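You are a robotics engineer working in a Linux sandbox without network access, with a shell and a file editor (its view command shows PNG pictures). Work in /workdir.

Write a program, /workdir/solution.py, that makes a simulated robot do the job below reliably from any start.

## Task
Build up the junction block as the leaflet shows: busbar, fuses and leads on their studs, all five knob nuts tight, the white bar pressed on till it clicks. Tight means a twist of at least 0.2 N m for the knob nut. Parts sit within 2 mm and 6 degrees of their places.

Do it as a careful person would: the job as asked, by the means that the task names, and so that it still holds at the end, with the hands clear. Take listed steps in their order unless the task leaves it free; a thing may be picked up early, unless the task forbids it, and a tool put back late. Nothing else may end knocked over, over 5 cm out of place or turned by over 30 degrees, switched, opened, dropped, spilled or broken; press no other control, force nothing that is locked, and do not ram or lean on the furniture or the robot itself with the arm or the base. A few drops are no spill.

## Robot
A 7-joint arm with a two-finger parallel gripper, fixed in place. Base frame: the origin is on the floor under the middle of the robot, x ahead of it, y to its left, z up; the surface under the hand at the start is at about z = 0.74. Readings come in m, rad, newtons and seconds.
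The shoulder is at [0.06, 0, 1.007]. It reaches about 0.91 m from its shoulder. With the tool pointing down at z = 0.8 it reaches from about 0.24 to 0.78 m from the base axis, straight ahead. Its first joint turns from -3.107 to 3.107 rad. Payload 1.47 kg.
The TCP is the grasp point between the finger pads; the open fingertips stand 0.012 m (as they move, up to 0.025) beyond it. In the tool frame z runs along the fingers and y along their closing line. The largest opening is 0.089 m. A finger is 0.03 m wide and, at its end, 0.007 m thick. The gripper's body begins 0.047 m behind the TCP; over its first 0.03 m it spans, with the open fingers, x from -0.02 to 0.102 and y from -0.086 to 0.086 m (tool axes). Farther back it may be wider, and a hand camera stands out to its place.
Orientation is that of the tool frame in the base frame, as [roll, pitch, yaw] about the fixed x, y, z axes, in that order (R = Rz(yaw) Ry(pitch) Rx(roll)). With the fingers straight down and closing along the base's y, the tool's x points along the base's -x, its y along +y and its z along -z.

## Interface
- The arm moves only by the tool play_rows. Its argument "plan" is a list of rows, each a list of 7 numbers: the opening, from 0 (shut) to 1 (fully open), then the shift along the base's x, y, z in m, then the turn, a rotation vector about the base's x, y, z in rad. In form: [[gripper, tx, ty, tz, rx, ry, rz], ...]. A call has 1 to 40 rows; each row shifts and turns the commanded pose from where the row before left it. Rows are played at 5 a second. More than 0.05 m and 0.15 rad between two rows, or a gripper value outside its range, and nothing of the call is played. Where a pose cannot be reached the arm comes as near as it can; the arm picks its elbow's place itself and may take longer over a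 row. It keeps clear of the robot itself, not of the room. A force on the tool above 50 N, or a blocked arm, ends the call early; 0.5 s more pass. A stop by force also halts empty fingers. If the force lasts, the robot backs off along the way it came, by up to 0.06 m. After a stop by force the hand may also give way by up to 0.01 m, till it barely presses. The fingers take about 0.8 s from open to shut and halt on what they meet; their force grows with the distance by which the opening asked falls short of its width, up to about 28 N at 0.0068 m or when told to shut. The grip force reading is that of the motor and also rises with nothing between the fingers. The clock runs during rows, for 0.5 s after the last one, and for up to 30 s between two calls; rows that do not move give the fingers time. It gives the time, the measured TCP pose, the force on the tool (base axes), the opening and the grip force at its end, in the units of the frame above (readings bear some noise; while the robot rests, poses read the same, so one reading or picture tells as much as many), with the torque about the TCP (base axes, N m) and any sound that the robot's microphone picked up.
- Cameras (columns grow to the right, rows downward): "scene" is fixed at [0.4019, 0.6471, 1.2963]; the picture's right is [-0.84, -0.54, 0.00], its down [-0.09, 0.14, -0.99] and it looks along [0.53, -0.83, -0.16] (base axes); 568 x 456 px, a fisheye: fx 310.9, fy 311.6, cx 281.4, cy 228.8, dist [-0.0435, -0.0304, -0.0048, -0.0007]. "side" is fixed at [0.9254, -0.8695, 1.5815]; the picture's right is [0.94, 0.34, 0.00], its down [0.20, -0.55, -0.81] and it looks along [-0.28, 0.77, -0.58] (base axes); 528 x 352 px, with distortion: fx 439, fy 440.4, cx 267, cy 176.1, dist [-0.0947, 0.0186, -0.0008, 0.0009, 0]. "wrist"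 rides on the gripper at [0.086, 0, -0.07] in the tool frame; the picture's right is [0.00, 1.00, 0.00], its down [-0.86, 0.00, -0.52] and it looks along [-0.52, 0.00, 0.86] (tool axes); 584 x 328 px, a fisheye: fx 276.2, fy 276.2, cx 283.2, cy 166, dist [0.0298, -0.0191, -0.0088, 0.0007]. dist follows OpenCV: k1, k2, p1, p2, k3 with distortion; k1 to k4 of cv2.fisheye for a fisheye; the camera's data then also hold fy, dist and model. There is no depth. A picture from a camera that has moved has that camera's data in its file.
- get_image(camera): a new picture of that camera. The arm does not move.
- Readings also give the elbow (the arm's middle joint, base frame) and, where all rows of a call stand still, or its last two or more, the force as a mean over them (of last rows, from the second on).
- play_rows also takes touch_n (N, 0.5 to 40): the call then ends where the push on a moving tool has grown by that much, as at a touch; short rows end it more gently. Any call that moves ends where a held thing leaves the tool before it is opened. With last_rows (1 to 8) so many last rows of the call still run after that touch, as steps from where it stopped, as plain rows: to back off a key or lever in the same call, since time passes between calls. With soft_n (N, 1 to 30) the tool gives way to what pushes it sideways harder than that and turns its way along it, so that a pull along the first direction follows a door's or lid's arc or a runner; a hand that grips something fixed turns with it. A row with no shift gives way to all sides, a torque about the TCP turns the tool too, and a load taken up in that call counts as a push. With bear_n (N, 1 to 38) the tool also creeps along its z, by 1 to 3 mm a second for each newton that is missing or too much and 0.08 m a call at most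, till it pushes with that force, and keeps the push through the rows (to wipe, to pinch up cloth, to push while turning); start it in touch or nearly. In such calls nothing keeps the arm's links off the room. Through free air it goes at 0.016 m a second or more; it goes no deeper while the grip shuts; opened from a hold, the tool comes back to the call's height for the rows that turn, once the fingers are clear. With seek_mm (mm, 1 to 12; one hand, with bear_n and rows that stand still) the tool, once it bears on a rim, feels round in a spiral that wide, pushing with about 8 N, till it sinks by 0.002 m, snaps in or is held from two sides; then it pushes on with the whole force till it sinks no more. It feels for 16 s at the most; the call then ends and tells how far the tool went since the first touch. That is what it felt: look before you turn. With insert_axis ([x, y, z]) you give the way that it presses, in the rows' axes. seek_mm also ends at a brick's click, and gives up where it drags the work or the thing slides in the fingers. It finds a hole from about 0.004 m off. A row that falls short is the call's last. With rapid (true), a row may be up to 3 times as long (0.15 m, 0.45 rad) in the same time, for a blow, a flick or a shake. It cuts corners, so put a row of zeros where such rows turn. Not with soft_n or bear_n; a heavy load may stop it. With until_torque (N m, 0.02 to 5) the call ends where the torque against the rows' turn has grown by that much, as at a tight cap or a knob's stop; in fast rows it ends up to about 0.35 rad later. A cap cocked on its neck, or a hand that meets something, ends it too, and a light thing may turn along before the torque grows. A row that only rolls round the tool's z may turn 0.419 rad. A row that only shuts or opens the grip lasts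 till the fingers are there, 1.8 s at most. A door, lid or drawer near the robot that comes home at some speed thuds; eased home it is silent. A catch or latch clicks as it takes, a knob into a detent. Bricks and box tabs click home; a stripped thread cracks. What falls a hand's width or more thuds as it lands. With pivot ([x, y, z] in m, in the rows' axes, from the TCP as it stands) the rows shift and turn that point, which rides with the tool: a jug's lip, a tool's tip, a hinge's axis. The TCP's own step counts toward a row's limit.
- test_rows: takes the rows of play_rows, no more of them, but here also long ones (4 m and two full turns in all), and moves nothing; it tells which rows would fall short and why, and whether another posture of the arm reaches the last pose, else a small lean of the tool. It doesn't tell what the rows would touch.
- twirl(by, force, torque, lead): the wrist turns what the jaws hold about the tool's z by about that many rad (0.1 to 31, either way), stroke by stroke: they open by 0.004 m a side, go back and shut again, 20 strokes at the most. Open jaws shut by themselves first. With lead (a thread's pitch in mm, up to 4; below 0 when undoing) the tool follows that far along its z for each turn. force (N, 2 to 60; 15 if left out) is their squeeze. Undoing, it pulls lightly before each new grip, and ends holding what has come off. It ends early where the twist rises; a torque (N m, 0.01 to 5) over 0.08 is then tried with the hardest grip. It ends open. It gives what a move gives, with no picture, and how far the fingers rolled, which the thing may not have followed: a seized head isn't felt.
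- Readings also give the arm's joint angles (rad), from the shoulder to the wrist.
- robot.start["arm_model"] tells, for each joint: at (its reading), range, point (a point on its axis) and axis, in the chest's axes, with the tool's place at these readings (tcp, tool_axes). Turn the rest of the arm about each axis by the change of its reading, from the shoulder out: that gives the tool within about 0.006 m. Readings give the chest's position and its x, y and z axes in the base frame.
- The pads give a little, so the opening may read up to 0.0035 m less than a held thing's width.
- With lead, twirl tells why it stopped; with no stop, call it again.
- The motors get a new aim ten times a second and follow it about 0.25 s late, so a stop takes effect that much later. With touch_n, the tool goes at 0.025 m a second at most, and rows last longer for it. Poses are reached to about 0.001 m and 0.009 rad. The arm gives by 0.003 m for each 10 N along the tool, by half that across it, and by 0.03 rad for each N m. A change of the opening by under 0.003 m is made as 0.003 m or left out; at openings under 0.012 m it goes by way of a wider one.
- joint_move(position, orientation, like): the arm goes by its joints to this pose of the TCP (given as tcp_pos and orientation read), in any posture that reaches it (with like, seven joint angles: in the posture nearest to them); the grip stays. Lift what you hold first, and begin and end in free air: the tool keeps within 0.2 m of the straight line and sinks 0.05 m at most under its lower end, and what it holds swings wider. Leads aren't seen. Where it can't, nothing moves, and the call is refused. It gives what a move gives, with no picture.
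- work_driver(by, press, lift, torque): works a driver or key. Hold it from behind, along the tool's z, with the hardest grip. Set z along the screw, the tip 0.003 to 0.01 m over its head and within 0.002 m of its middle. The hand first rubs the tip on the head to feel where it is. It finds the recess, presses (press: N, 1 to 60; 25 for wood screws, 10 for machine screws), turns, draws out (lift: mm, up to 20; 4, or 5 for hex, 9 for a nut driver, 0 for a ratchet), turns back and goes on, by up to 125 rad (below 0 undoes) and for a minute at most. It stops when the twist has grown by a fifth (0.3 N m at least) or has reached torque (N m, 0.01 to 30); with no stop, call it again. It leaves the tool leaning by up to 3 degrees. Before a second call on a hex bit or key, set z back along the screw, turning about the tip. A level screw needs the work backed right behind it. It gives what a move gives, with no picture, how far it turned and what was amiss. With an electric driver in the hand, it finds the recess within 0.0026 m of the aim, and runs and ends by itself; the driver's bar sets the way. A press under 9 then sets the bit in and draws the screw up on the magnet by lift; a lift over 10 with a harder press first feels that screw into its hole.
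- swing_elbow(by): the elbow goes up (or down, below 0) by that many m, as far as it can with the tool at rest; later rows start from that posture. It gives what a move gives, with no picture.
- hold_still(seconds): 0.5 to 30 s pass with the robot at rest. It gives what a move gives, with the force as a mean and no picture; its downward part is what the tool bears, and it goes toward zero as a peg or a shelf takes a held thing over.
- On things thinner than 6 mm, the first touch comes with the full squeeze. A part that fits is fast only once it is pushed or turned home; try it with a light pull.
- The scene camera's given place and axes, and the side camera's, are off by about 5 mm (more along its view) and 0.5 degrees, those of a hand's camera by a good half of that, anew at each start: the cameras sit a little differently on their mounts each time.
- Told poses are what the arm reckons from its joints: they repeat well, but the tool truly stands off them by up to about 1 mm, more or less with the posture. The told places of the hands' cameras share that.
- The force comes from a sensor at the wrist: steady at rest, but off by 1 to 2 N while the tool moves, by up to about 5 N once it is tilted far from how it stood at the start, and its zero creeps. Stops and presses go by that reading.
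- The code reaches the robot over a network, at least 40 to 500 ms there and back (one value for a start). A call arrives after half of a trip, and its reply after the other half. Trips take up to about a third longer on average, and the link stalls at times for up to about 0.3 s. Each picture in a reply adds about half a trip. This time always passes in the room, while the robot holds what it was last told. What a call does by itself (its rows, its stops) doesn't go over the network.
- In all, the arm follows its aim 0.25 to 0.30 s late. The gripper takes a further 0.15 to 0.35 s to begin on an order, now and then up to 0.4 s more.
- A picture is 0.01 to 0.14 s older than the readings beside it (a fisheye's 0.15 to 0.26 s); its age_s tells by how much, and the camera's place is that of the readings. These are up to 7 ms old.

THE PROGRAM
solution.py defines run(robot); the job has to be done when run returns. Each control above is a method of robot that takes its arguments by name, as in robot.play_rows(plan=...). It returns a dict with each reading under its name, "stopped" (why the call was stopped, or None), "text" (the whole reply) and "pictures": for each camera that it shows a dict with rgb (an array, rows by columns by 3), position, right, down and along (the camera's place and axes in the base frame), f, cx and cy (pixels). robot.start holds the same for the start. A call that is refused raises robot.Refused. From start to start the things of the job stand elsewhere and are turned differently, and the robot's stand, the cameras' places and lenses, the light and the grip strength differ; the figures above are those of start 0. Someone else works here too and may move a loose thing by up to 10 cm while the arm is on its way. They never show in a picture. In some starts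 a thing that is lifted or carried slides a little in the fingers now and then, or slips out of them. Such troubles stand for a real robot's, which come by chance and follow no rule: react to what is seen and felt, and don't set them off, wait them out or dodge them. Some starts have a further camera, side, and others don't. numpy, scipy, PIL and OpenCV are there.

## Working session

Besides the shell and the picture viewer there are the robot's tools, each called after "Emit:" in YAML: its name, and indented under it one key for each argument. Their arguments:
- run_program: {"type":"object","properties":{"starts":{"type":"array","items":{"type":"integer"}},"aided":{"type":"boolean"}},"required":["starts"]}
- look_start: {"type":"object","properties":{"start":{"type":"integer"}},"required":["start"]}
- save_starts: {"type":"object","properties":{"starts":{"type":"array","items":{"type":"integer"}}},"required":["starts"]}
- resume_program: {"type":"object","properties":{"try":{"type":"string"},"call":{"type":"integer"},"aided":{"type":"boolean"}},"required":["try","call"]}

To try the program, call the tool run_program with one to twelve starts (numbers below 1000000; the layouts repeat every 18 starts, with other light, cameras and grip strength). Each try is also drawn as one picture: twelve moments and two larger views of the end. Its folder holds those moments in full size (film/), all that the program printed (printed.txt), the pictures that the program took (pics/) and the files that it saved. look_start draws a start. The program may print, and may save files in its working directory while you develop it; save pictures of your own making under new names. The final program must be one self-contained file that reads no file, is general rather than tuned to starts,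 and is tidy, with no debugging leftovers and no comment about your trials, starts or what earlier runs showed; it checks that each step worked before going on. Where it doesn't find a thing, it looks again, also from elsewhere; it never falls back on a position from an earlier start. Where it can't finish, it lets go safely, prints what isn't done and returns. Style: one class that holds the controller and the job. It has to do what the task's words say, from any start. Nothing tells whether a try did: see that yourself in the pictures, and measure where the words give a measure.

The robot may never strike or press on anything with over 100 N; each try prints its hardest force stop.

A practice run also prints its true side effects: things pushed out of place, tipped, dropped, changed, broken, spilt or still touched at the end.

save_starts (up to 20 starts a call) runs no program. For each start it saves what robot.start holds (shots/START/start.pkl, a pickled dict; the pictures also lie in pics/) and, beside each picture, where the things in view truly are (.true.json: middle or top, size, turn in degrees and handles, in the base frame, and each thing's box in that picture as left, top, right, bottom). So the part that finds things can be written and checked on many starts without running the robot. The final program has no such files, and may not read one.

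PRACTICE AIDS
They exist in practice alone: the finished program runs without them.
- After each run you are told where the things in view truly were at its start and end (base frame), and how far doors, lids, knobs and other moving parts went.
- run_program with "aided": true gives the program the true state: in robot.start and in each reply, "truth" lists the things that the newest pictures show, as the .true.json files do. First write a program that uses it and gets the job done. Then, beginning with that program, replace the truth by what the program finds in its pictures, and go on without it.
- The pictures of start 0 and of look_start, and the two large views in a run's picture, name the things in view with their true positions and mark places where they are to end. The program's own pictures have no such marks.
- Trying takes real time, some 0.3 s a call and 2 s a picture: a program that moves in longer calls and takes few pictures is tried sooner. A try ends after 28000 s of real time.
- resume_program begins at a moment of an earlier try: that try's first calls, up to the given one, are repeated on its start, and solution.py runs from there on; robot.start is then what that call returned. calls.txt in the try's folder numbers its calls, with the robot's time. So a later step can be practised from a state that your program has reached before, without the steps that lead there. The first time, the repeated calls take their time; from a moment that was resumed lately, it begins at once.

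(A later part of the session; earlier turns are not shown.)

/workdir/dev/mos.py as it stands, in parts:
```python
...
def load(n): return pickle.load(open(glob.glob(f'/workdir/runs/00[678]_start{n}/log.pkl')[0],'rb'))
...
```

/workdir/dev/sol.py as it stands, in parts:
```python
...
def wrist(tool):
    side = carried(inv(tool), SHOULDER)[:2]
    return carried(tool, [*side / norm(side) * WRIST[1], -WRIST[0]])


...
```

Emit:
run_program:
  starts: [208,209,210,211,212,213,214,215,216,217,218,219]

```text
start 208: the program ran to its end; ended at 1321 s after 642 calls; force stops 0; side effects: none; picture: runs/066_start208/film.png
truly, at the start (base frame, m): copper busbar middle [0.423, -0.516, 0.759], turned -130.0 degrees; yellow strip fuse middle [0.152, -0.486, 0.747], turned 129.0 degrees; blue strip fuse middle [0.353, -0.232, 0.747], turned 49.0 degrees; red battery lead middle [0.537, -0.046, 0.746], turned -24.0 degrees; yellow battery lead middle [0.841, 0.058, 0.746], turned 44.0 degrees; blue battery lead middle [0.756, -0.052, 0.746], turned 48.0 degrees; knob nut middle [0.401, -0.347, 0.754], turned -157.0 degrees; knob nut middle [0.213, -0.411, 0.754], turned 58.0 degrees; knob nut middle [0.171, -0.553, 0.754], turned 43.0 degrees; knob nut middle [0.405, -0.472, 0.762], turned 154.0 degrees; knob nut middle [0.338, -0.361, 0.754], turned -107.0 degrees; white clamp bar middle [0.885, -0.158, 0.747], turned -106.0 degrees; green strip fuse middle [0.262, -0.375, 0.747], turned -135.0 degrees; nut board middle [0.402, -0.499, 0.749], turned -130.0 degrees
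truly, at the end (base frame, m): copper busbar middle [0.598, -0.315, 0.781], turned 45.0 degrees; yellow strip fuse middle [0.619, -0.258, 0.787], turned -135.0 degrees; blue strip fuse middle [0.541, -0.336, 0.787], turned 45.0 degrees; red battery lead middle [0.535, -0.252, 0.789], turned -135.0 degrees; yellow battery lead middle [0.556, -0.196, 0.791], turned -135.0 degrees; blue battery lead middle [0.479, -0.273, 0.791], turned -135.0 degrees; knob nut middle [0.637, -0.276, 0.798], turned -71.0 degrees; knob nut middle [0.601, -0.24, 0.801], turned 140.0 degrees; knob nut middle [0.523, -0.318, 0.801], turned 68.0 degrees; knob nut middle [0.598, -0.315, 0.8], turned -134.0 degrees; knob nut middle [0.559, -0.354, 0.798], turned -24.0 degrees; white clamp bar middle [0.502, -0.219, 0.806], turned 45.0 degrees; green strip fuse middle [0.262, -0.375, 0.747], turned -135.0 degrees; nut board middle [0.402, -0.499, 0.749], turned -130.0 degrees; leaflet middle [0.79, -0.492, 0.873], turned -134.0 degrees
blue lead: it is no longer where it was
yellow lead: it did not come up with the hand
The junction block is built up.

start 209: the program ran to its end; ended at 1290 s after 600 calls; force stops 0; side effects: none; picture: runs/066_start209/film.png
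truly, at the start (base frame, m): copper busbar middle [0.384, -0.44, 0.759], turned -133.0 degrees; yellow strip fuse middle [0.208, -0.398, 0.747], turned 26.0 degrees; blue strip fuse middle [0.364, -0.189, 0.747], turned -16.0 degrees; red battery lead middle [0.608, -0.013, 0.746], turned -135.0 degrees; yellow battery lead middle [0.739, 0.022, 0.746], turned 46.0 degrees; blue battery lead middle [0.903, -0.113, 0.746], turned -87.0 degrees; knob nut middle [0.64, -0.373, 0.754], turned 160.0 degrees; knob nut middle [0.501, -0.411, 0.754], turned -108.0 degrees; knob nut middle [0.395, -0.521, 0.754], turned -84.0 degrees; knob nut middle [0.216, -0.527, 0.754], turned -6.0 degrees; knob nut middle [0.444, -0.136, 0.754], turned -57.0 degrees; white clamp bar middle [0.91, 0.083, 0.747], turned 126.0 degrees; green strip fuse middle [0.297, -0.339, 0.747], turned -135.0 degrees; nut board middle [0.365, -0.422, 0.749], turned -133.0 degrees
truly, at the end (base frame, m): copper busbar middle [0.633, -0.28, 0.781], turned 45.0 degrees; yellow strip fuse middle [0.654, -0.223, 0.787], turned 45.0 degrees; blue strip fuse middle [0.576, -0.3, 0.787], turned 45.0 degrees; red battery lead middle [0.571, -0.218, 0.789], turned -135.0 degrees; yellow battery lead middle [0.591, -0.161, 0.791], turned -135.0 degrees; blue battery lead middle [0.513, -0.238, 0.791], turned -135.0 degrees; knob nut middle [0.672, -0.241, 0.798], turned -144.0 degrees; knob nut middle [0.633, -0.28, 0.8], turned 95.0 degrees; knob nut middle [0.636, -0.205, 0.801], turned -18.0 degrees; knob nut middle [0.558, -0.283, 0.801], turned 77.0 degrees; knob nut middle [0.594, -0.318, 0.798], turned 33.0 degrees; white clamp bar middle [0.537, -0.184, 0.806], turned 45.0 degrees; green strip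 fuse middle [0.297, -0.339, 0.747], turned -135.0 degrees; nut board middle [0.365, -0.422, 0.749], turned -133.0 degrees; leaflet middle [0.72, -0.501, 0.873], turned -133.0 degrees
The junction block is built up.

start 210: the program ran to its end; ended at 1198 s after 518 calls; force stops 0; side effects: none; picture: runs/066_start210/film.png
truly, at the start (base frame, m): copper busbar middle [0.294, -0.52, 0.759], turned -134.0 degrees; yellow strip fuse middle [0.08, -0.636, 0.747], turned -96.0 degrees; blue strip fuse middle [0.265, -0.262, 0.747], turned -149.0 degrees; red battery lead middle [0.718, -0.102, 0.746], turned -103.0 degrees; yellow battery lead middle [0.402, -0.185, 0.746], turned -91.0 degrees; blue battery lead middle [0.632, -0.368, 0.746], turned -22.0 degrees; knob nut middle [0.262, -0.363, 0.754], turned -163.0 degrees; knob nut middle [0.471, -0.538, 0.754], turned -144.0 degrees; knob nut middle [0.325, -0.618, 0.754], turned -48.0 degrees; knob nut middle [0.429, -0.508, 0.754], turned 97.0 degrees; knob nut middle [0.211, -0.674, 0.754], turned -14.0 degrees; white clamp bar middle [0.698, -0.227, 0.747], turned -38.0 degrees; nut board middle [0.275, -0.502, 0.749], turned -134.0 degrees; green strip fuse middle [0.191, -0.445, 0.747], turned -135.0 degrees
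truly, at the end (base frame, m): copper busbar middle [0.527, -0.386, 0.781], turned -135.0 degrees; yellow strip fuse middle [0.547, -0.329, 0.787], turned -135.0 degrees; blue strip fuse middle [0.471, -0.407, 0.787], turned -135.0 degrees; red battery lead middle [0.465, -0.323, 0.789], turned -135.0 degrees; yellow battery lead middle [0.485, -0.266, 0.791], turned -135.0 degrees; blue battery lead middle [0.408, -0.344, 0.791], turned -135.0 degrees; knob nut middle [0.488, -0.424, 0.798], turned -62.0 degrees; knob nut middle [0.527, -0.386, 0.8], turned 49.0 degrees; knob nut middle [0.53, -0.311, 0.801], turned 40.0 degrees; knob nut middle [0.566, -0.347, 0.798], turned -59.0 degrees; knob nut middle [0.452, -0.389, 0.801], turned 98.0 degrees; white clamp bar middle [0.431, -0.29, 0.806], turned 45.0 degrees; nut board middle [0.275, -0.502, 0.749], turned -134.0 degrees; green strip fuse middle [0.191, -0.445, 0.747], turned -135.0 degrees; leaflet middle [0.737, -0.521, 0.873], turned -143.0 degrees
The junction block is built up.

start 211: the program ran to its end; ended at 1422 s after 680 calls; force stops 0; side effects: none; picture: runs/066_start211/film.png
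truly, at the start (base frame, m): copper busbar middle [0.438, -0.409, 0.759], turned -135.0 degrees; yellow strip fuse middle [0.561, -0.329, 0.747], turned 48.0 degrees; blue strip fuse middle [0.374, -0.26, 0.747], turned -69.0 degrees; red battery lead middle [0.888, -0.032, 0.746], turned -117.0 degrees; yellow battery lead middle [0.721, -0.044, 0.746], turned 153.0 degrees; blue battery lead middle [0.692, 0.106, 0.746], turned 68.0 degrees; knob nut middle [0.645, -0.373, 0.754], turned 53.0 degrees; knob nut middle [0.336, -0.543, 0.754], turned 125.0 degrees; knob nut middle [0.498, -0.469, 0.754], turned 104.0 degrees; knob nut middle [0.364, -0.313, 0.756], turned -83.0 degrees; knob nut middle [0.423, -0.17, 0.754], turned 70.0 degrees; white clamp bar middle [0.56, -0.001, 0.747], turned 86.0 degrees; green strip fuse middle [0.332, -0.304, 0.747], turned -136.0 degrees; nut board middle [0.419, -0.391, 0.749], turned -135.0 degrees
truly, at the end (base frame, m): copper busbar middle [0.669, -0.244, 0.781], turned -135.0 degrees; yellow strip fuse middle [0.69, -0.188, 0.787], turned 45.0 degrees; blue strip fuse middle [0.612, -0.265, 0.787], turned -135.0 degrees; red battery lead middle [0.607, -0.182, 0.789], turned -135.0 degrees; yellow battery lead middle [0.627, -0.124, 0.791], turned -135.0 degrees; blue battery lead middle [0.55, -0.203, 0.791], turned -135.0 degrees; knob nut middle [0.707, -0.205, 0.798], turned -53.0 degrees; knob nut middle [0.672, -0.169, 0.801], turned -1.0 degrees; knob nut middle [0.63, -0.283, 0.798], turned 84.0 degrees; knob nut middle [0.594, -0.247, 0.801], turned 167.0 degrees; knob nut middle [0.669, -0.244, 0.8], turned 113.0 degrees; white clamp bar middle [0.573, -0.148, 0.806], turned 45.0 degrees; green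 strip fuse middle [0.332, -0.304, 0.747], turned -136.0 degrees; nut board middle [0.419, -0.391, 0.749], turned -135.0 degrees; leaflet middle [0.846, -0.365, 0.873], turned -135.0 degrees
yellow fuse: a move ended early (stopped in row 4: the held thing left the tool; the commanded pose is now the measured one)
The junction block is built up.

start 212: the program ran to its end; ended at 1274 s after 589 calls; force stops 0; side effects: none; picture: runs/066_start212/film.png
truly, at the start (base frame, m): copper busbar middle [0.511, -0.028, 0.759], turned -95.0 degrees; yellow strip fuse middle [0.601, 0.08, 0.747], turned -151.0 degrees; blue strip fuse middle [0.411, -0.201, 0.747], turned -149.0 degrees; red battery lead middle [0.456, 0.48, 0.746], turned -89.0 degrees; yellow battery lead middle [0.393, 0.391, 0.746], turned -93.0 degrees; blue battery lead middle [0.601, 0.546, 0.746], turned -73.0 degrees; knob nut middle [0.703, 0.006, 0.754], turned 44.0 degrees; knob nut middle [0.643, 0.312, 0.754], turned 70.0 degrees; knob nut middle [0.626, 0.188, 0.754], turned 62.0 degrees; knob nut middle [0.361, -0.116, 0.754], turned -154.0 degrees; knob nut middle [0.497, 0.072, 0.762], turned 151.0 degrees; white clamp bar middle [0.369, 0.653, 0.747], turned 10.0 degrees
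truly, at the end (base frame, m): copper busbar middle [0.546, 0.25, 0.781], turned 90.0 degrees; yellow strip fuse middle [0.52, 0.305, 0.787], turned 90.0 degrees; blue strip fuse middle [0.521, 0.195, 0.787], turned -90.0 degrees; red battery lead middle [0.456, 0.249, 0.789], turned -90.0 degrees; yellow battery lead middle [0.432, 0.305, 0.791], turned -90.0 degrees; blue battery lead middle [0.432, 0.196, 0.791], turned -90.0 degrees; knob nut middle [0.495, 0.305, 0.801], turned -49.0 degrees; knob nut middle [0.545, 0.25, 0.8], turned 102.0 degrees; knob nut middle [0.545, 0.305, 0.798], turned -120.0 degrees; knob nut middle [0.495, 0.195, 0.801], turned -37.0 degrees; knob nut middle [0.545, 0.195, 0.798], turned -126.0 degrees; white clamp bar middle [0.41, 0.25, 0.806], turned 90.0 degrees; green strip fuse middle [0.35, -0.03, 0.747], turned -90.0 degrees; nut board middle [0.485, -0.025, 0.749], turned -95.0 degrees; leaflet middle [0.802, 0.263, 0.873], turned -90.0 degrees
The junction block is built up.

start 213: the program ran to its end; ended at 1219 s after 624 calls; force stops 0; side effects: none; picture: runs/066_start213/film.png
truly, at the start (base frame, m): copper busbar middle [0.385, -0.523, 0.759], turned -137.0 degrees; yellow strip fuse middle [0.188, -0.543, 0.747], turned -93.0 degrees; blue strip fuse middle [0.325, -0.385, 0.747], turned 75.0 degrees; red battery lead middle [0.441, -0.158, 0.746], turned -57.0 degrees; yellow battery lead middle [0.693, -0.21, 0.746], turned 152.0 degrees; blue battery lead middle [0.719, 0.037, 0.746], turned -74.0 degrees; knob nut middle [0.623, -0.506, 0.754], turned 24.0 degrees; knob nut middle [0.298, -0.514, 0.762], turned 22.0 degrees; knob nut middle [0.505, -0.54, 0.754], turned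 -93.0 degrees; knob nut middle [0.53, -0.463, 0.762], turned 116.0 degrees; knob nut middle [0.385, -0.333, 0.754], turned -92.0 degrees; white clamp bar middle [0.806, -0.274, 0.747], turned -9.0 degrees; green strip fuse middle [0.262, -0.445, 0.747], turned -135.0 degrees; nut board middle [0.367, -0.504, 0.749], turned -137.0 degrees
truly, at the end (base frame, m): copper busbar middle [0.598, -0.385, 0.781], turned 46.0 degrees; yellow strip fuse middle [0.619, -0.329, 0.787], turned 45.0 degrees; blue strip fuse middle [0.541, -0.407, 0.787], turned -135.0 degrees; red battery lead middle [0.535, -0.324, 0.789], turned -135.0 degrees; yellow battery lead middle [0.557, -0.267, 0.791], turned -135.0 degrees; blue battery lead middle [0.479, -0.344, 0.791], turned -135.0 degrees; knob nut middle [0.559, -0.424, 0.798], turned -157.0 degrees; knob nut middle [0.601, -0.311, 0.801], turned -127.0 degrees; knob nut middle [0.637, -0.347, 0.798], turned 99.0 degrees; knob nut middle [0.523, -0.389, 0.801], turned -139.0 degrees; knob nut middle [0.598, -0.386, 0.8], turned -59.0 degrees; white clamp bar middle [0.502, -0.29, 0.806], turned -135.0 degrees; nut board middle [0.367, -0.504, 0.749], turned -137.0 degrees; green strip fuse middle [0.262, -0.445, 0.747], turned -135.0 degrees; leaflet middle [0.71, -0.619, 0.873], turned -133.0 degrees
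The junction block is built up.

start 214: the program ran to its end; ended at 1538 s after 750 calls; force stops 0; side effects: none; picture: runs/066_start214/film.png
truly, at the start (base frame, m): copper busbar middle [0.655, 0.175, 0.759], turned -52.0 degrees; yellow strip fuse middle [0.393, 0.177, 0.747], turned 128.0 degrees; blue strip fuse middle [0.333, 0.261, 0.747], turned -179.0 degrees; red battery lead middle [0.19, 0.509, 0.746], turned 141.0 degrees; yellow battery lead middle [0.309, 0.662, 0.746], turned 5.0 degrees; blue battery lead middle [0.152, 0.68, 0.746], turned 150.0 degrees; knob nut middle [0.685, 0.261, 0.754], turned 91.0 degrees; knob nut middle [0.574, 0.027, 0.754], turned 155.0 degrees; knob nut middle [0.578, 0.361, 0.762], turned 121.0 degrees; knob nut middle [0.554, 0.475, 0.754], turned 163.0 degrees; knob nut middle [0.633, 0.404, 0.754], turned 129.0 degrees; white clamp bar middle [0.229, 0.406, 0.747], turned -105.0 degrees
truly, at the end (base frame, m): copper busbar middle [0.492, 0.421, 0.781], turned -45.0 degrees; yellow strip fuse middle [0.435, 0.442, 0.787], turned 135.0 degrees; blue strip fuse middle [0.513, 0.365, 0.787], turned 135.0 degrees; red battery lead middle [0.429, 0.359, 0.789], turned -45.0 degrees; yellow battery lead middle [0.372, 0.379, 0.791], turned -45.0 degrees; blue battery lead middle [0.449, 0.302, 0.791], turned -45.0 degrees; knob nut middle [0.495, 0.346, 0.801], turned 47.0 degrees; knob nut middle [0.417, 0.424, 0.801], turned -80.0 degrees; knob nut middle [0.492, 0.421, 0.8], turned 135.0 degrees; knob nut middle [0.453, 0.46, 0.798], turned 37.0 degrees; knob nut middle [0.53, 0.382, 0.798], turned 174.0 degrees; white clamp bar middle [0.396, 0.325, 0.806], turned 135.0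 degrees; green strip fuse middle [0.552, 0.085, 0.747], turned -45.0 degrees; nut board middle [0.634, 0.159, 0.749], turned -52.0 degrees; leaflet middle [0.673, 0.58, 0.873], turned -51.0 degrees
nut: a move ended early (stopped in row 5: the held thing left the tool; the commanded pose is now the measured one)
nut: it was not found
The junction block is built up.

start 215: the program ran to its end; ended at 1271 s after 610 calls; force stops 0; side effects: none; picture: runs/066_start215/film.png
truly, at the start (base frame, m): copper busbar middle [0.394, -0.402, 0.759], turned -136.0 degrees; yellow strip fuse middle [0.381, -0.087, 0.747], turned -32.0 degrees; blue strip fuse middle [0.294, -0.248, 0.747], turned -164.0 degrees; red battery lead middle [0.846, 0.164, 0.746], turned 40.0 degrees; yellow battery lead middle [0.657, -0.02, 0.746], turned 160.0 degrees; blue battery lead middle [0.473, -0.029, 0.746], turned -102.0 degrees; knob nut middle [0.272, -0.484, 0.754], turned -170.0 degrees; knob nut middle [0.213, -0.436, 0.754], turned -21.0 degrees; knob nut middle [0.371, -0.267, 0.754], turned 33.0 degrees; knob nut middle [0.608, -0.338, 0.754], turned 77.0 degrees; knob nut middle [0.532, -0.37, 0.754], turned -12.0 degrees; white clamp bar middle [0.827, -0.078, 0.747], turned 5.0 degrees; green strip fuse middle [0.262, -0.304, 0.747], turned -135.0 degrees; nut board middle [0.376, -0.383, 0.749], turned -136.0 degrees
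truly, at the end (base frame, m): copper busbar middle [0.597, -0.244, 0.781], turned 45.0 degrees; yellow strip fuse middle [0.619, -0.187, 0.787], turned -135.0 degrees; blue strip fuse middle [0.54, -0.265, 0.787], turned -135.0 degrees; red battery lead middle [0.534, -0.182, 0.789], turned -135.0 degrees; yellow battery lead middle [0.556, -0.125, 0.791], turned -135.0 degrees; blue battery lead middle [0.479, -0.203, 0.791], turned -135.0 degrees; knob nut middle [0.601, -0.169, 0.801], turned -88.0 degrees; knob nut middle [0.523, -0.247, 0.801], turned 95.0 degrees; knob nut middle [0.559, -0.283, 0.798], turned 118.0 degrees; knob nut middle [0.637, -0.205, 0.798], turned -61.0 degrees; knob nut middle [0.598, -0.244, 0.8], turned 77.0 degrees; white clamp bar middle [0.502, -0.148, 0.806], turned 45.0 degrees; nut board middle [0.376, -0.383, 0.749], turned -136.0 degrees; green strip fuse middle [0.262, -0.304, 0.747], turned -135.0 degrees; leaflet middle [0.807, -0.39, 0.873], turned -131.0 degrees
yellow fuse: it is no longer where it was
The junction block is built up.

start 216: the program ran to its end; ended at 1918 s after 802 calls; force stops 0; side effects: none; picture: runs/066_start216/film.png
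truly, at the start (base frame, m): copper busbar middle [0.788, 0.08, 0.759], turned -38.0 degrees; yellow strip fuse middle [0.711, -0.124, 0.747], turned -3.0 degrees; blue strip fuse middle [0.608, -0.059, 0.747], turned -90.0 degrees; red battery lead middle [0.604, 0.411, 0.746], turned -133.0 degrees; yellow battery lead middle [0.508, 0.087, 0.746], turned 47.0 degrees; blue battery lead middle [0.372, 0.29, 0.746], turned 33.0 degrees; knob nut middle [0.539, 0.136, 0.754], turned 129.0 degrees; knob nut middle [0.808, -0.17, 0.754], turned 135.0 degrees; knob nut middle [0.802, 0.202, 0.754], turned 24.0 degrees; knob nut middle [0.643, 0.01, 0.754], turned -21.0 degrees; knob nut middle [0.669, 0.129, 0.754], turned 2.0 degrees; white clamp bar middle [0.464, 0.457, 0.747], turned -61.0 degrees; green strip fuse middle [0.693, -0.057, 0.747], turned -45.0 degrees
truly, at the end (base frame, m): copper busbar middle [0.633, 0.28, 0.781], turned -45.0 degrees; yellow strip fuse middle [0.576, 0.3, 0.787], turned 135.0 degrees; blue strip fuse middle [0.654, 0.222, 0.787], turned -45.0 degrees; red battery lead middle [0.571, 0.217, 0.789], turned -45.0 degrees; yellow battery lead middle [0.514, 0.238, 0.791], turned -45.0 degrees; blue battery lead middle [0.591, 0.16, 0.791], turned -45.0 degrees; knob nut middle [0.594, 0.318, 0.798], turned 176.0 degrees; knob nut middle [0.636, 0.205, 0.801], turned -32.0 degrees; knob nut middle [0.672, 0.241, 0.798], turned 133.0 degrees; knob nut middle [0.633, 0.28, 0.8], turned -158.0 degrees; knob nut middle [0.558, 0.283, 0.801], turned 94.0 degrees; white clamp bar middle [0.537, 0.184, 0.806], turned 135.0 degrees; nut board middle [0.771, 0.059, 0.749], turned -38.0 degrees; green strip fuse middle [0.693, -0.057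, 0.747], turned -45.0 degrees; leaflet middle [0.796, 0.451, 0.873], turned -50.0 degrees
nut: a move ended early (stopped in row 22: the held thing left the tool; the commanded pose is now the measured one)
nut: a move ended early (stopped in row 4: the held thing left the tool; the commanded pose is now the measured one)
The junction block is built up.

start 217: the program ran to its end; ended at 1146 s after 597 calls; force stops 0; side effects: none; picture: runs/066_start217/film.png
truly, at the start (base frame, m): copper busbar middle [0.345, -0.449, 0.759], turned -133.0 degrees; yellow strip fuse middle [0.378, -0.115, 0.747], turned 156.0 degrees; blue strip fuse middle [0.144, -0.429, 0.747], turned -85.0 degrees; red battery lead middle [0.839, -0.022, 0.746], turned -102.0 degrees; yellow battery lead middle [0.579, -0.04, 0.746], turned -152.0 degrees; blue battery lead middle [0.65, 0.091, 0.746], turned 69.0 degrees; knob nut middle [0.468, -0.446, 0.754], turned -177.0 degrees; knob nut middle [0.349, -0.268, 0.754], turned -134.0 degrees; knob nut middle [0.195, -0.27, 0.754], turned 169.0 degrees; knob nut middle [0.615, -0.331, 0.754], turned 172.0 degrees; knob nut middle [0.301, -0.19, 0.754], turned -67.0 degrees; white clamp bar middle [0.717, -0.196, 0.747], turned 71.0 degrees; green strip fuse middle [0.226, -0.339, 0.747], turned -135.0 degrees; nut board middle [0.326, -0.431, 0.749], turned -133.0 degrees
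truly, at the end (base frame, m): copper busbar middle [0.563, -0.279, 0.781], turned 45.0 degrees; yellow strip fuse middle [0.583, -0.223, 0.787], turned -135.0 degrees; blue strip fuse middle [0.506, -0.3, 0.787], turned 45.0 degrees; red battery lead middle [0.499, -0.217, 0.789], turned -135.0 degrees; yellow battery lead middle [0.521, -0.16, 0.791], turned -135.0 degrees; blue battery lead middle [0.444, -0.238, 0.791], turned -135.0 degrees; knob nut middle [0.562, -0.28, 0.8], turned -109.0 degrees; knob nut middle [0.524, -0.318, 0.798], turned -81.0 degrees; knob nut middle [0.488, -0.283, 0.801], turned -75.0 degrees; knob nut middle [0.601, -0.241, 0.798], turned -125.0 degrees; knob nut middle [0.565, -0.205, 0.801], turned 21.0 degrees; white clamp bar middle [0.467, -0.184, 0.806], turned 45.0 degrees; nut board middle [0.326, -0.431, 0.749], turned -133.0 degrees; green strip fuse middle [0.226, -0.339, 0.747], turned -135.0 degrees; leaflet middle [0.752, -0.438, 0.873], turned -143.0 degrees
The junction block is built up.

start 218: the program ran to its end; ended at 1373 s after 635 calls; force stops 0; side effects: none; picture: runs/066_start218/film.png
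truly, at the start (base frame, m): copper busbar middle [0.405, -0.523, 0.759], turned -141.0 degrees; yellow strip fuse middle [0.192, -0.591, 0.747], turned -2.0 degrees; blue strip fuse middle [0.49, -0.06, 0.747], turned -33.0 degrees; red battery lead middle [0.841, 0.111, 0.746], turned -16.0 degrees; yellow battery lead middle [0.705, -0.037, 0.746], turned -178.0 degrees; blue battery lead middle [0.647, -0.319, 0.746], turned -48.0 degrees; knob nut middle [0.48, -0.376, 0.754], turned 12.0 degrees; knob nut middle [0.298, -0.289, 0.754], turned 38.0 degrees; knob nut middle [0.198, -0.377, 0.754], turned 106.0 degrees; knob nut middle [0.324, -0.138, 0.754], turned 140.0 degrees; knob nut middle [0.428, -0.413, 0.762], turned -85.0 degrees; white clamp bar middle [0.861, -0.165, 0.747], turned 164.0 degrees
truly, at the end (base frame, m): copper busbar middle [0.563, -0.279, 0.781], turned 45.0 degrees; yellow strip fuse middle [0.584, -0.223, 0.787], turned 45.0 degrees; blue strip fuse middle [0.506, -0.301, 0.787], turned 45.0 degrees; red battery lead middle [0.5, -0.217, 0.789], turned -135.0 degrees; yellow battery lead middle [0.521, -0.16, 0.791], turned -135.0 degrees; blue battery lead middle [0.444, -0.238, 0.791], turned -135.0 degrees; knob nut middle [0.601, -0.241, 0.798], turned 100.0 degrees; knob nut middle [0.524, -0.318, 0.798], turned -145.0 degrees; knob nut middle [0.488, -0.282, 0.801], turned -178.0 degrees; knob nut middle [0.565, -0.205, 0.801], turned 143.0 degrees; knob nut middle [0.562, -0.279, 0.8], turned 18.0 degrees; white clamp bar middle [0.467, -0.184, 0.806], turned 45.0 degrees; green strip fuse middle [0.226, -0.339, 0.747], turned -135.0 degrees; nut board middle [0.389, -0.502, 0.749], turned -141.0 degrees; leaflet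 middle [0.734, -0.445, 0.873], turned -131.0 degrees
red lead: a move ended early (stopped in row 10: the held thing left the tool; the commanded pose is now the measured one)
nut: a move ended early (stopped in row 4: the held thing left the tool; the commanded pose is now the measured one)
The junction block is built up.

start 219: the program ran to its end; ended at 1258 s after 621 calls; force stops 0; side effects: none; picture: runs/066_start219/film.png
truly, at the start (base frame, m): copper busbar middle [0.345, -0.664, 0.759], turned -162.0 degrees; yellow strip fuse middle [0.322, -0.462, 0.747], turned 144.0 degrees; blue strip fuse middle [0.377, -0.402, 0.747], turned -166.0 degrees; red battery lead middle [0.566, -0.173, 0.746], turned -89.0 degrees; yellow battery lead middle [0.704, -0.25, 0.746], turned -47.0 degrees; blue battery lead middle [0.716, -0.074, 0.746], turned -55.0 degrees; knob nut middle [0.428, -0.261, 0.754], turned -175.0 degrees; knob nut middle [0.4, -0.343, 0.754], turned -133.0 degrees; knob nut middle [0.13, -0.577, 0.754], turned 25.0 degrees; knob nut middle [0.408, -0.482, 0.754], turned 106.0 degrees; knob nut middle [0.658, -0.5, 0.754], turned 56.0 degrees; white clamp bar middle [0.778, -0.351, 0.747], turned -127.0 degrees; green strip fuse middle [0.262, -0.516, 0.747], turned -135.0 degrees
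truly, at the end (base frame, m): copper busbar middle [0.597, -0.457, 0.781], turned -135.0 degrees; yellow strip fuse middle [0.619, -0.399, 0.787], turned 45.0 degrees; blue strip fuse middle [0.541, -0.477, 0.787], turned -135.0 degrees; red battery lead middle [0.535, -0.393, 0.789], turned -135.0 degrees; yellow battery lead middle [0.556, -0.336, 0.791], turned -135.0 degrees; blue battery lead middle [0.479, -0.414, 0.791], turned -135.0 degrees; knob nut middle [0.559, -0.495, 0.798], turned -108.0 degrees; knob nut middle [0.598, -0.456, 0.8], turned -42.0 degrees; knob nut middle [0.523, -0.459, 0.801], turned 155.0 degrees; knob nut middle [0.637, -0.417, 0.798], turned -173.0 degrees; knob nut middle [0.601, -0.381, 0.801], turned -178.0 degrees; white clamp bar middle [0.502, -0.361, 0.806], turned 45.0 degrees; green strip fuse middle [0.262, -0.516, 0.747], turned -135.0 degrees; nut board middle [0.337, -0.639, 0.749], turned -162.0 degrees; leaflet middle [0.812, -0.562, 0.873], turned -129.0 degrees
busbar: the jaws did not close on it
The junction block is built up.
```

```bash
cd /workdir && cp solution.py old/final_ok_066.py && rm -rf old/src_066 && cp -r src old/src_066 && ls runs/066_start208 | head; ls runs/066_start208/film | head -20; head -c 1500 runs/066_start208/calls.txt; for s in 208 214 219; do echo "== $s"; cat runs/066_start$s/printed.txt; done
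```

```text
calls.txt
film
film.png
pics
printed.txt
solution.py
00_0s.png
01_44s.png
02_114s.png
03_147s.png
04_211s.png
05_304s.png
06_427s.png
07_593s.png
08_840s.png
09_983s.png
10_1152s.png
11_1321s.png
1 0.2 s test_rows
2 6.2 s play_rows
3 6.4 s get_image
4 6.8 s test_rows
5 9.3 s play_rows
6 9.5 s get_image
7 9.9 s test_rows
8 12.4 s play_rows
9 12.7 s get_image
10 13.1 s test_rows
11 15.6 s play_rows
12 15.9 s get_image
13 16.2 s test_rows
14 18.8 s play_rows
15 19.0 s get_image
16 19.3 s test_rows
17 21.9 s play_rows
18 22.2 s get_image
19 22.5 s test_rows
20 25.1 s play_rows
21 25.3 s get_image
22 36.8 s test_rows
23 44.1 s play_rows
24 44.4 s get_image
25 44.8 s test_rows
26 48.4 s play_rows
27 48.6 s get_image
28 49.2 s test_rows
29 55.0 s play_rows
30 55.2 s get_image
31 55.6 s test_rows
32 58.0 s play_rows
33 58.3 s get_image
34 64.0 s test_rows
35 68.4 s play_rows
36 71.3 s play_rows
37 72.9 s play_rows
38 74.5 s play_rows
39 76.3 s play_rows
40 106.5 s test_rows
41 109.3 s play_rows
42 109.5 s get_image
43 110.0 s test_rows
44 113.6 s play_rows
45 113.8 s get_image
46 114.3 s test_rows
47 120.1 s play_rows
48 120.3 s get_image
49 128.6 s test_rows
50 130.8 s play_rows
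51 131.1 s get_image
52 132.2 s play_rows
53 134.8 s play_rows
54 136.6 s play_rows
55 136.8 s get_image
56 138.6 s play_rows
57 140.1 s play_rows
58 140.8 s test_rows
59 146.7 s play_rows
60 147.0 s get_image
61 148.2 s play_rows
62 150.9 s play_rows
63 152.3 s play_rows
64 154.5 s play_rows
65 154.8 s get_image
66 156.1 s test_rows
67 160.2 s play_rows
68 160.4 s get_image
69 160.8 s test_rows
70 164.3 s play_rows
71 164.6 s get_image
72 164.9 s test_rows
73 168.5 s play_rows
74 168.8 s get_image
7== 208
blue lead: it is no longer where it was
yellow lead: it did not come up with the hand
The junction block is built up.
== 214
nut: a move ended early (stopped in row 5: the held thing left the tool; the commanded pose is now the measured one)
nut: it was not found
The junction block is built up.
== 219
busbar: the jaws did not close on it
The junction block is built up.
```

View /workdir/runs/066_start214/film.png

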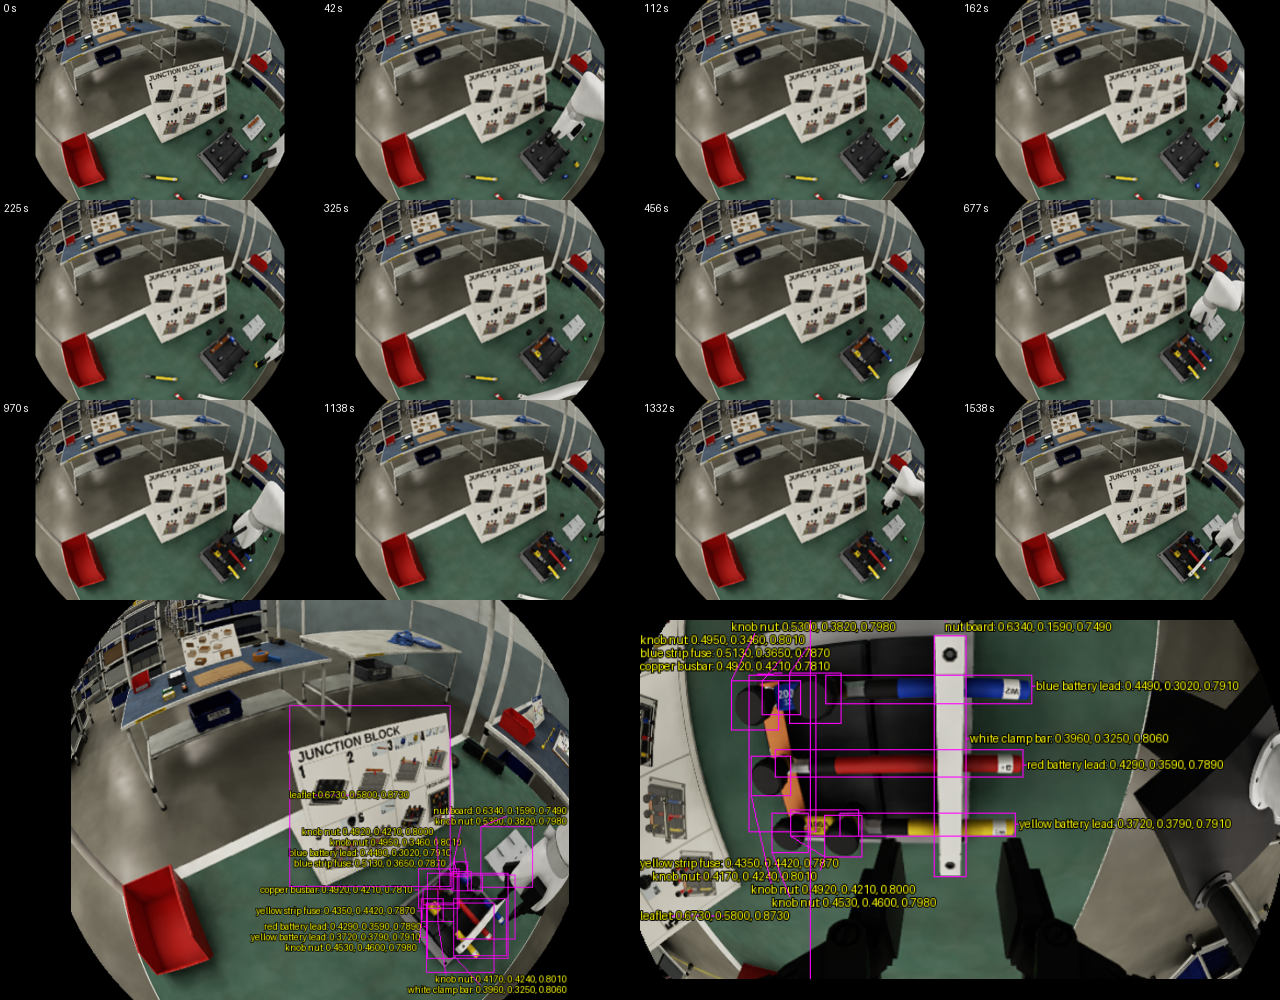

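```bash
cd /workdir && ls runs/066_start208/pics | head -8; ls runs/066_start208/pics | wc -l; python3 - <<'E'
import json,glob
for s,n in ((208,75),(219,32)):
    print('==',s)
    calls=[l.split() for l in open(f'/workdir/runs/066_start{s}/calls.txt') if 'get_image' in l]
    fs=sorted(glob.glob(f'/workdir/runs/066_start{s}/pics/*wrist.json'))
    for i,f in enumerate(fs[:n]):
        j=json.load(open(f)); p=j.get('position')
        if i>10: print(f.split('/')[-1][:4], [round(1000*x) for x in p], end=' | ')
    print()
E
```

```text
000_scene.json
000_scene.png
000_side.json
000_side.png
000_wrist.json
000_wrist.png
004_wrist.json
004_wrist.png
240
== 208
041_ [458, -303, 960] | 053_ [444, -607, 910] | 057_ [514, -496, 910] | 061_ [334, -535, 910] | 065_ [369, -584, 884] | 070_ [368, -584, 850] | 076_ [661, -254, 893] | 082_ [662, -250, 914] | 085_ [427, -190, 886] | 089_ [395, -308, 886] | 092_ [277, -271, 886] | 096_ [418, -291, 873] | 100_ [417, -290, 839] | 106_ [603, -398, 899] | 112_ [602, -398, 922] | 115_ [170, -571, 885] | 118_ [238, -469, 886] | 122_ [70, -499, 886] | 125_ [86, -539, 874] | 129_ [87, -539, 838] | 135_ [680, -318, 898] | 142_ [679, -316, 922] | 145_ [839, -93, 899] | 148_ [797, 33, 900] | 152_ [712, -131, 899] | 155_ [679, 18, 871] | 161_ [693, 16, 900] | 164_ [826, 9, 900] | 167_ [816, -124, 899] | 171_ [720, -131, 900] | 174_ [732, 1, 900] | 177_ [600, 10, 899] | 181_ [590, 19, 871] | 185_ [590, 18, 836] | 191_ [554, -348, 903] | 197_ [554, -347, 922] | 201_ [882, 45, 920] | 204_ [783, 79, 914] | 207_ [802, 11, 914] | 211_ [744, 159, 845] | 215_ [744, 159, 810] | 226_ [737, 121, 900] | 229_ [748, -12, 900] | 232_ [615, -18, 899] | 236_ [729, 143, 870] | 240_ [730, 142, 835] | 246_ [739, 121, 899] | 249_ [749, -12, 899] | 253_ [616, -18, 899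] | 256_ [731, 144, 872] | 260_ [730, 143, 836] | 266_ [634, -270, 903] | 272_ [629, -267, 928] | 275_ [624, -94, 908] | 278_ [583, 42, 908] | 282_ [489, -132, 907] | 285_ [590, 74, 871] | 289_ [591, 73, 835] | 295_ [630, -345, 901] | 301_ [635, -350, 911] | 304_ [432, -426, 889] | 307_ [324, -377, 889] | 311_ [478, -318, 889] | 314_ [487, -354, 885] | 
== 219
040_ [458, -432, 960] | 052_ [818, -368, 926] | 055_ [720, -320, 920] | 059_ [717, -372, 920] | 062_ [808, -341, 910] | 067_ [808, -341, 874] | 080_ [294, -388, 887] | 084_ [432, -468, 886] | 087_ [443, -346, 886] | 091_ [396, -485, 875] | 095_ [397, -484, 839] | 107_ [363, -702, 931] | 111_ [241, -618, 948] | 114_ [383, -555, 947] | 118_ [432, -596, 862] | 127_ [389, -661, 931] | 130_ [242, -616, 948] | 134_ [384, -555, 948] | 138_ [411, -606, 883] | 142_ [410, -606, 848] | 148_ [660, -394, 891] | 
```

```bash
cd /workdir && python3 - <<'E'
import cv2,numpy as np
def im(s,n):
    a=cv2.imread(f'runs/066_start{s}/pics/{n}_wrist.png'); a=(255*(a/255.)**.7).astype(np.uint8)
    cv2.putText(a,f'{s} #{n}',(5,18),0,.6,(0,255,255),2); return a
L=[(208,'236'),(208,'240'),(208,'246'),(208,'260'),(219,'114'),(219,'118'),(219,'134'),(219,'142')]
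I=[im(*x) for x in L]
cv2.imwrite('v/check066.png',np.vstack([np.hstack(I[i:i+2]) for i in range(0,8,2)]))
E
awk '$1>=185 && $1<=205' runs/066_start208/calls.txt | tr '\n' ';'; echo; awk '$1>=92 && $1<=112' runs/066_start219/calls.txt | tr '\n' ';'
```

```text
185 367.7 s play_rows;186 369.3 s play_rows;187 370.3 s test_rows;188 374.3 s play_rows;189 377.5 s play_rows;190 379.1 s play_rows;191 381.4 s play_rows;192 382.4 s test_rows;193 384.5 s play_rows;194 384.7 s get_image;195 385.1 s test_rows;196 388.7 s play_rows;197 388.9 s get_image;198 389.3 s test_rows;199 392.9 s play_rows;200 393.1 s get_image;201 397.6 s test_rows;202 404.0 s play_rows;203 404.2 s get_image;204 405.4 s play_rows;205 408.0 s play_rows;
92 184.5 s test_rows;93 192.6 s play_rows;94 192.7 s get_image;95 203.1 s test_rows;96 205.5 s play_rows;97 205.7 s get_image;98 206.8 s play_rows;99 209.2 s play_rows;100 211.3 s play_rows;101 213.0 s play_rows;102 215.0 s play_rows;103 216.2 s test_rows;104 219.1 s play_rows;105 219.2 s get_image;106 219.5 s test_rows;107 226.2 s play_rows;108 226.3 s get_image;109 226.7 s test_rows;110 234.7 s play_rows;111 234.9 s get_image;112 243.4 s test_rows;
```

View /workdir/v/check066.png

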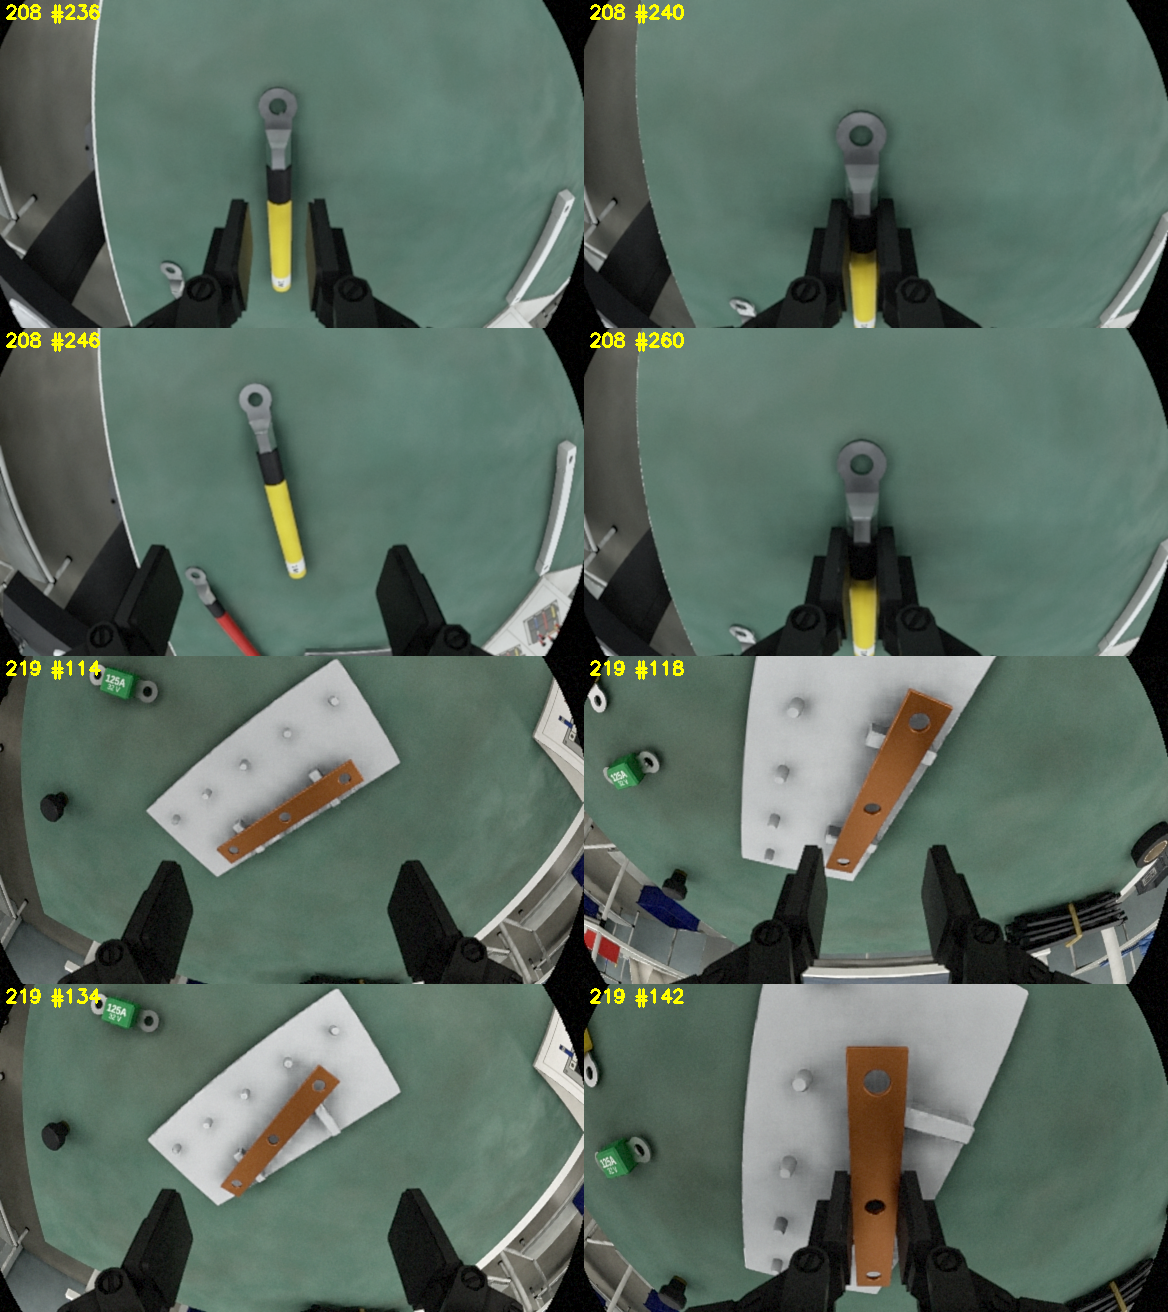

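```bash
cd /workdir && python3 - <<'E'
import glob
calls=[l.split() for l in open('runs/066_start208/calls.txt')]
imgs=[c for c in calls if c[-1]=='get_image']
fs=sorted(glob.glob('runs/066_start208/pics/*wrist.png'))[1:]
print(len(imgs),len(fs))
for c,f in zip(imgs,fs):
    if f.split('/')[-1][:3] in('236','240','246'): print(c,f)
E
awk '$1>=165 && $1<=188' runs/066_start208/calls.txt | tr '\n' ';'
cat > solution.py <<'E'
def run(robot):
    print(robot.start.get('stopped'))
    print(robot.start.get('text'))
E
```

```text
117 117
['203', '404.2', 's', 'get_image'] runs/066_start208/pics/236_wrist.png
['207', '409.8', 's', 'get_image'] runs/066_start208/pics/240_wrist.png
['213', '418.8', 's', 'get_image'] runs/066_start208/pics/246_wrist.png
165 331.5 s play_rows;166 333.1 s play_rows;167 335.3 s play_rows;168 335.5 s get_image;169 336.6 s test_rows;170 340.7 s play_rows;171 340.9 s get_image;172 341.4 s test_rows;173 343.5 s play_rows;174 343.8 s get_image;175 344.2 s test_rows;176 349.0 s play_rows;177 349.2 s get_image;178 354.7 s test_rows;179 360.1 s play_rows;180 360.3 s get_image;181 361.5 s play_rows;182 364.0 s play_rows;183 365.6 s play_rows;184 365.8 s get_image;185 367.7 s play_rows;186 369.3 s play_rows;187 370.3 s test_rows;188 374.3 s play_rows;
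```

Emit:
resume_program:
  try: "066_start208"
  call: 208

```text
start 208: the program ran to its end; ended at 412 s after 0 calls; force stops 0; side effects: jb lead2 is still touched; picture: runs/067_start208/film.png
truly, at the start (base frame, m): copper busbar middle [0.423, -0.516, 0.759], turned -130.0 degrees; yellow strip fuse middle [0.152, -0.486, 0.747], turned 129.0 degrees; blue strip fuse middle [0.353, -0.232, 0.747], turned 49.0 degrees; red battery lead middle [0.537, -0.046, 0.746], turned -24.0 degrees; yellow battery lead middle [0.841, 0.058, 0.746], turned 44.0 degrees; blue battery lead middle [0.756, -0.052, 0.746], turned 48.0 degrees; knob nut middle [0.401, -0.347, 0.754], turned -157.0 degrees; knob nut middle [0.213, -0.411, 0.754], turned 58.0 degrees; knob nut middle [0.171, -0.553, 0.754], turned 43.0 degrees; knob nut middle [0.405, -0.472, 0.762], turned 154.0 degrees; knob nut middle [0.338, -0.361, 0.754], turned -107.0 degrees; white clamp bar middle [0.885, -0.158, 0.747], turned -106.0 degrees; green strip fuse middle [0.262, -0.375, 0.747], turned -135.0 degrees; nut board middle [0.402, -0.499, 0.749], turned -130.0 degrees
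truly, at the end (base frame, m): copper busbar middle [0.598, -0.315, 0.781], turned 45.0 degrees; yellow strip fuse middle [0.619, -0.258, 0.787], turned -135.0 degrees; blue strip fuse middle [0.541, -0.336, 0.787], turned 45.0 degrees; red battery lead middle [0.537, -0.046, 0.746], turned -24.0 degrees; yellow battery lead middle [0.68, 0.05, 0.746], turned -29.0 degrees; blue battery lead middle [0.479, -0.273, 0.791], turned -135.0 degrees; knob nut middle [0.401, -0.347, 0.754], turned -157.0 degrees; knob nut middle [0.213, -0.411, 0.754], turned 58.0 degrees; knob nut middle [0.171, -0.553, 0.754], turned 43.0 degrees; knob nut middle [0.405, -0.472, 0.762], turned 154.0 degrees; knob nut middle [0.338, -0.361, 0.754], turned -107.0 degrees; white clamp bar middle [0.885, -0.158, 0.747], turned -106.0 degrees
stopped in row 4: the held thing left the tool; the commanded pose is now the measured one
t: 411.9
tcp_pos: [0.6883, 0.0672, 0.7771]
orientation: [-3.141, -0.001, 1.075]
ft_force: [-0.4, 0.0, 2.0]
ft_torque: [-0.01, -0.08, -0.02]
grip_width: 0.0
grasp_force: 22.0
joint angles: [-0.522, 1.031, 0.923, 1.435, -0.866, 1.112, -0.52]
elbow: [0.313, -0.097, 1.1299]
joints allow a turn about the tool's z of: [4.363, -2.618]
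chest position: [0.0001, 0.0001, 1.007]
chest axes: [[1.0, 0.0, 0.0], [0.0, 1.0, 0.0], [0.0, 0.0, 1.0]]
stopped in row 4: the held thing left the tool; the commanded pose is now the measured one
```

```bash
cd /workdir && cp old/final_ok_066.py solution.py && cmp solution.py runs/066_start208/solution.py && echo restored
```

```text
restored
```

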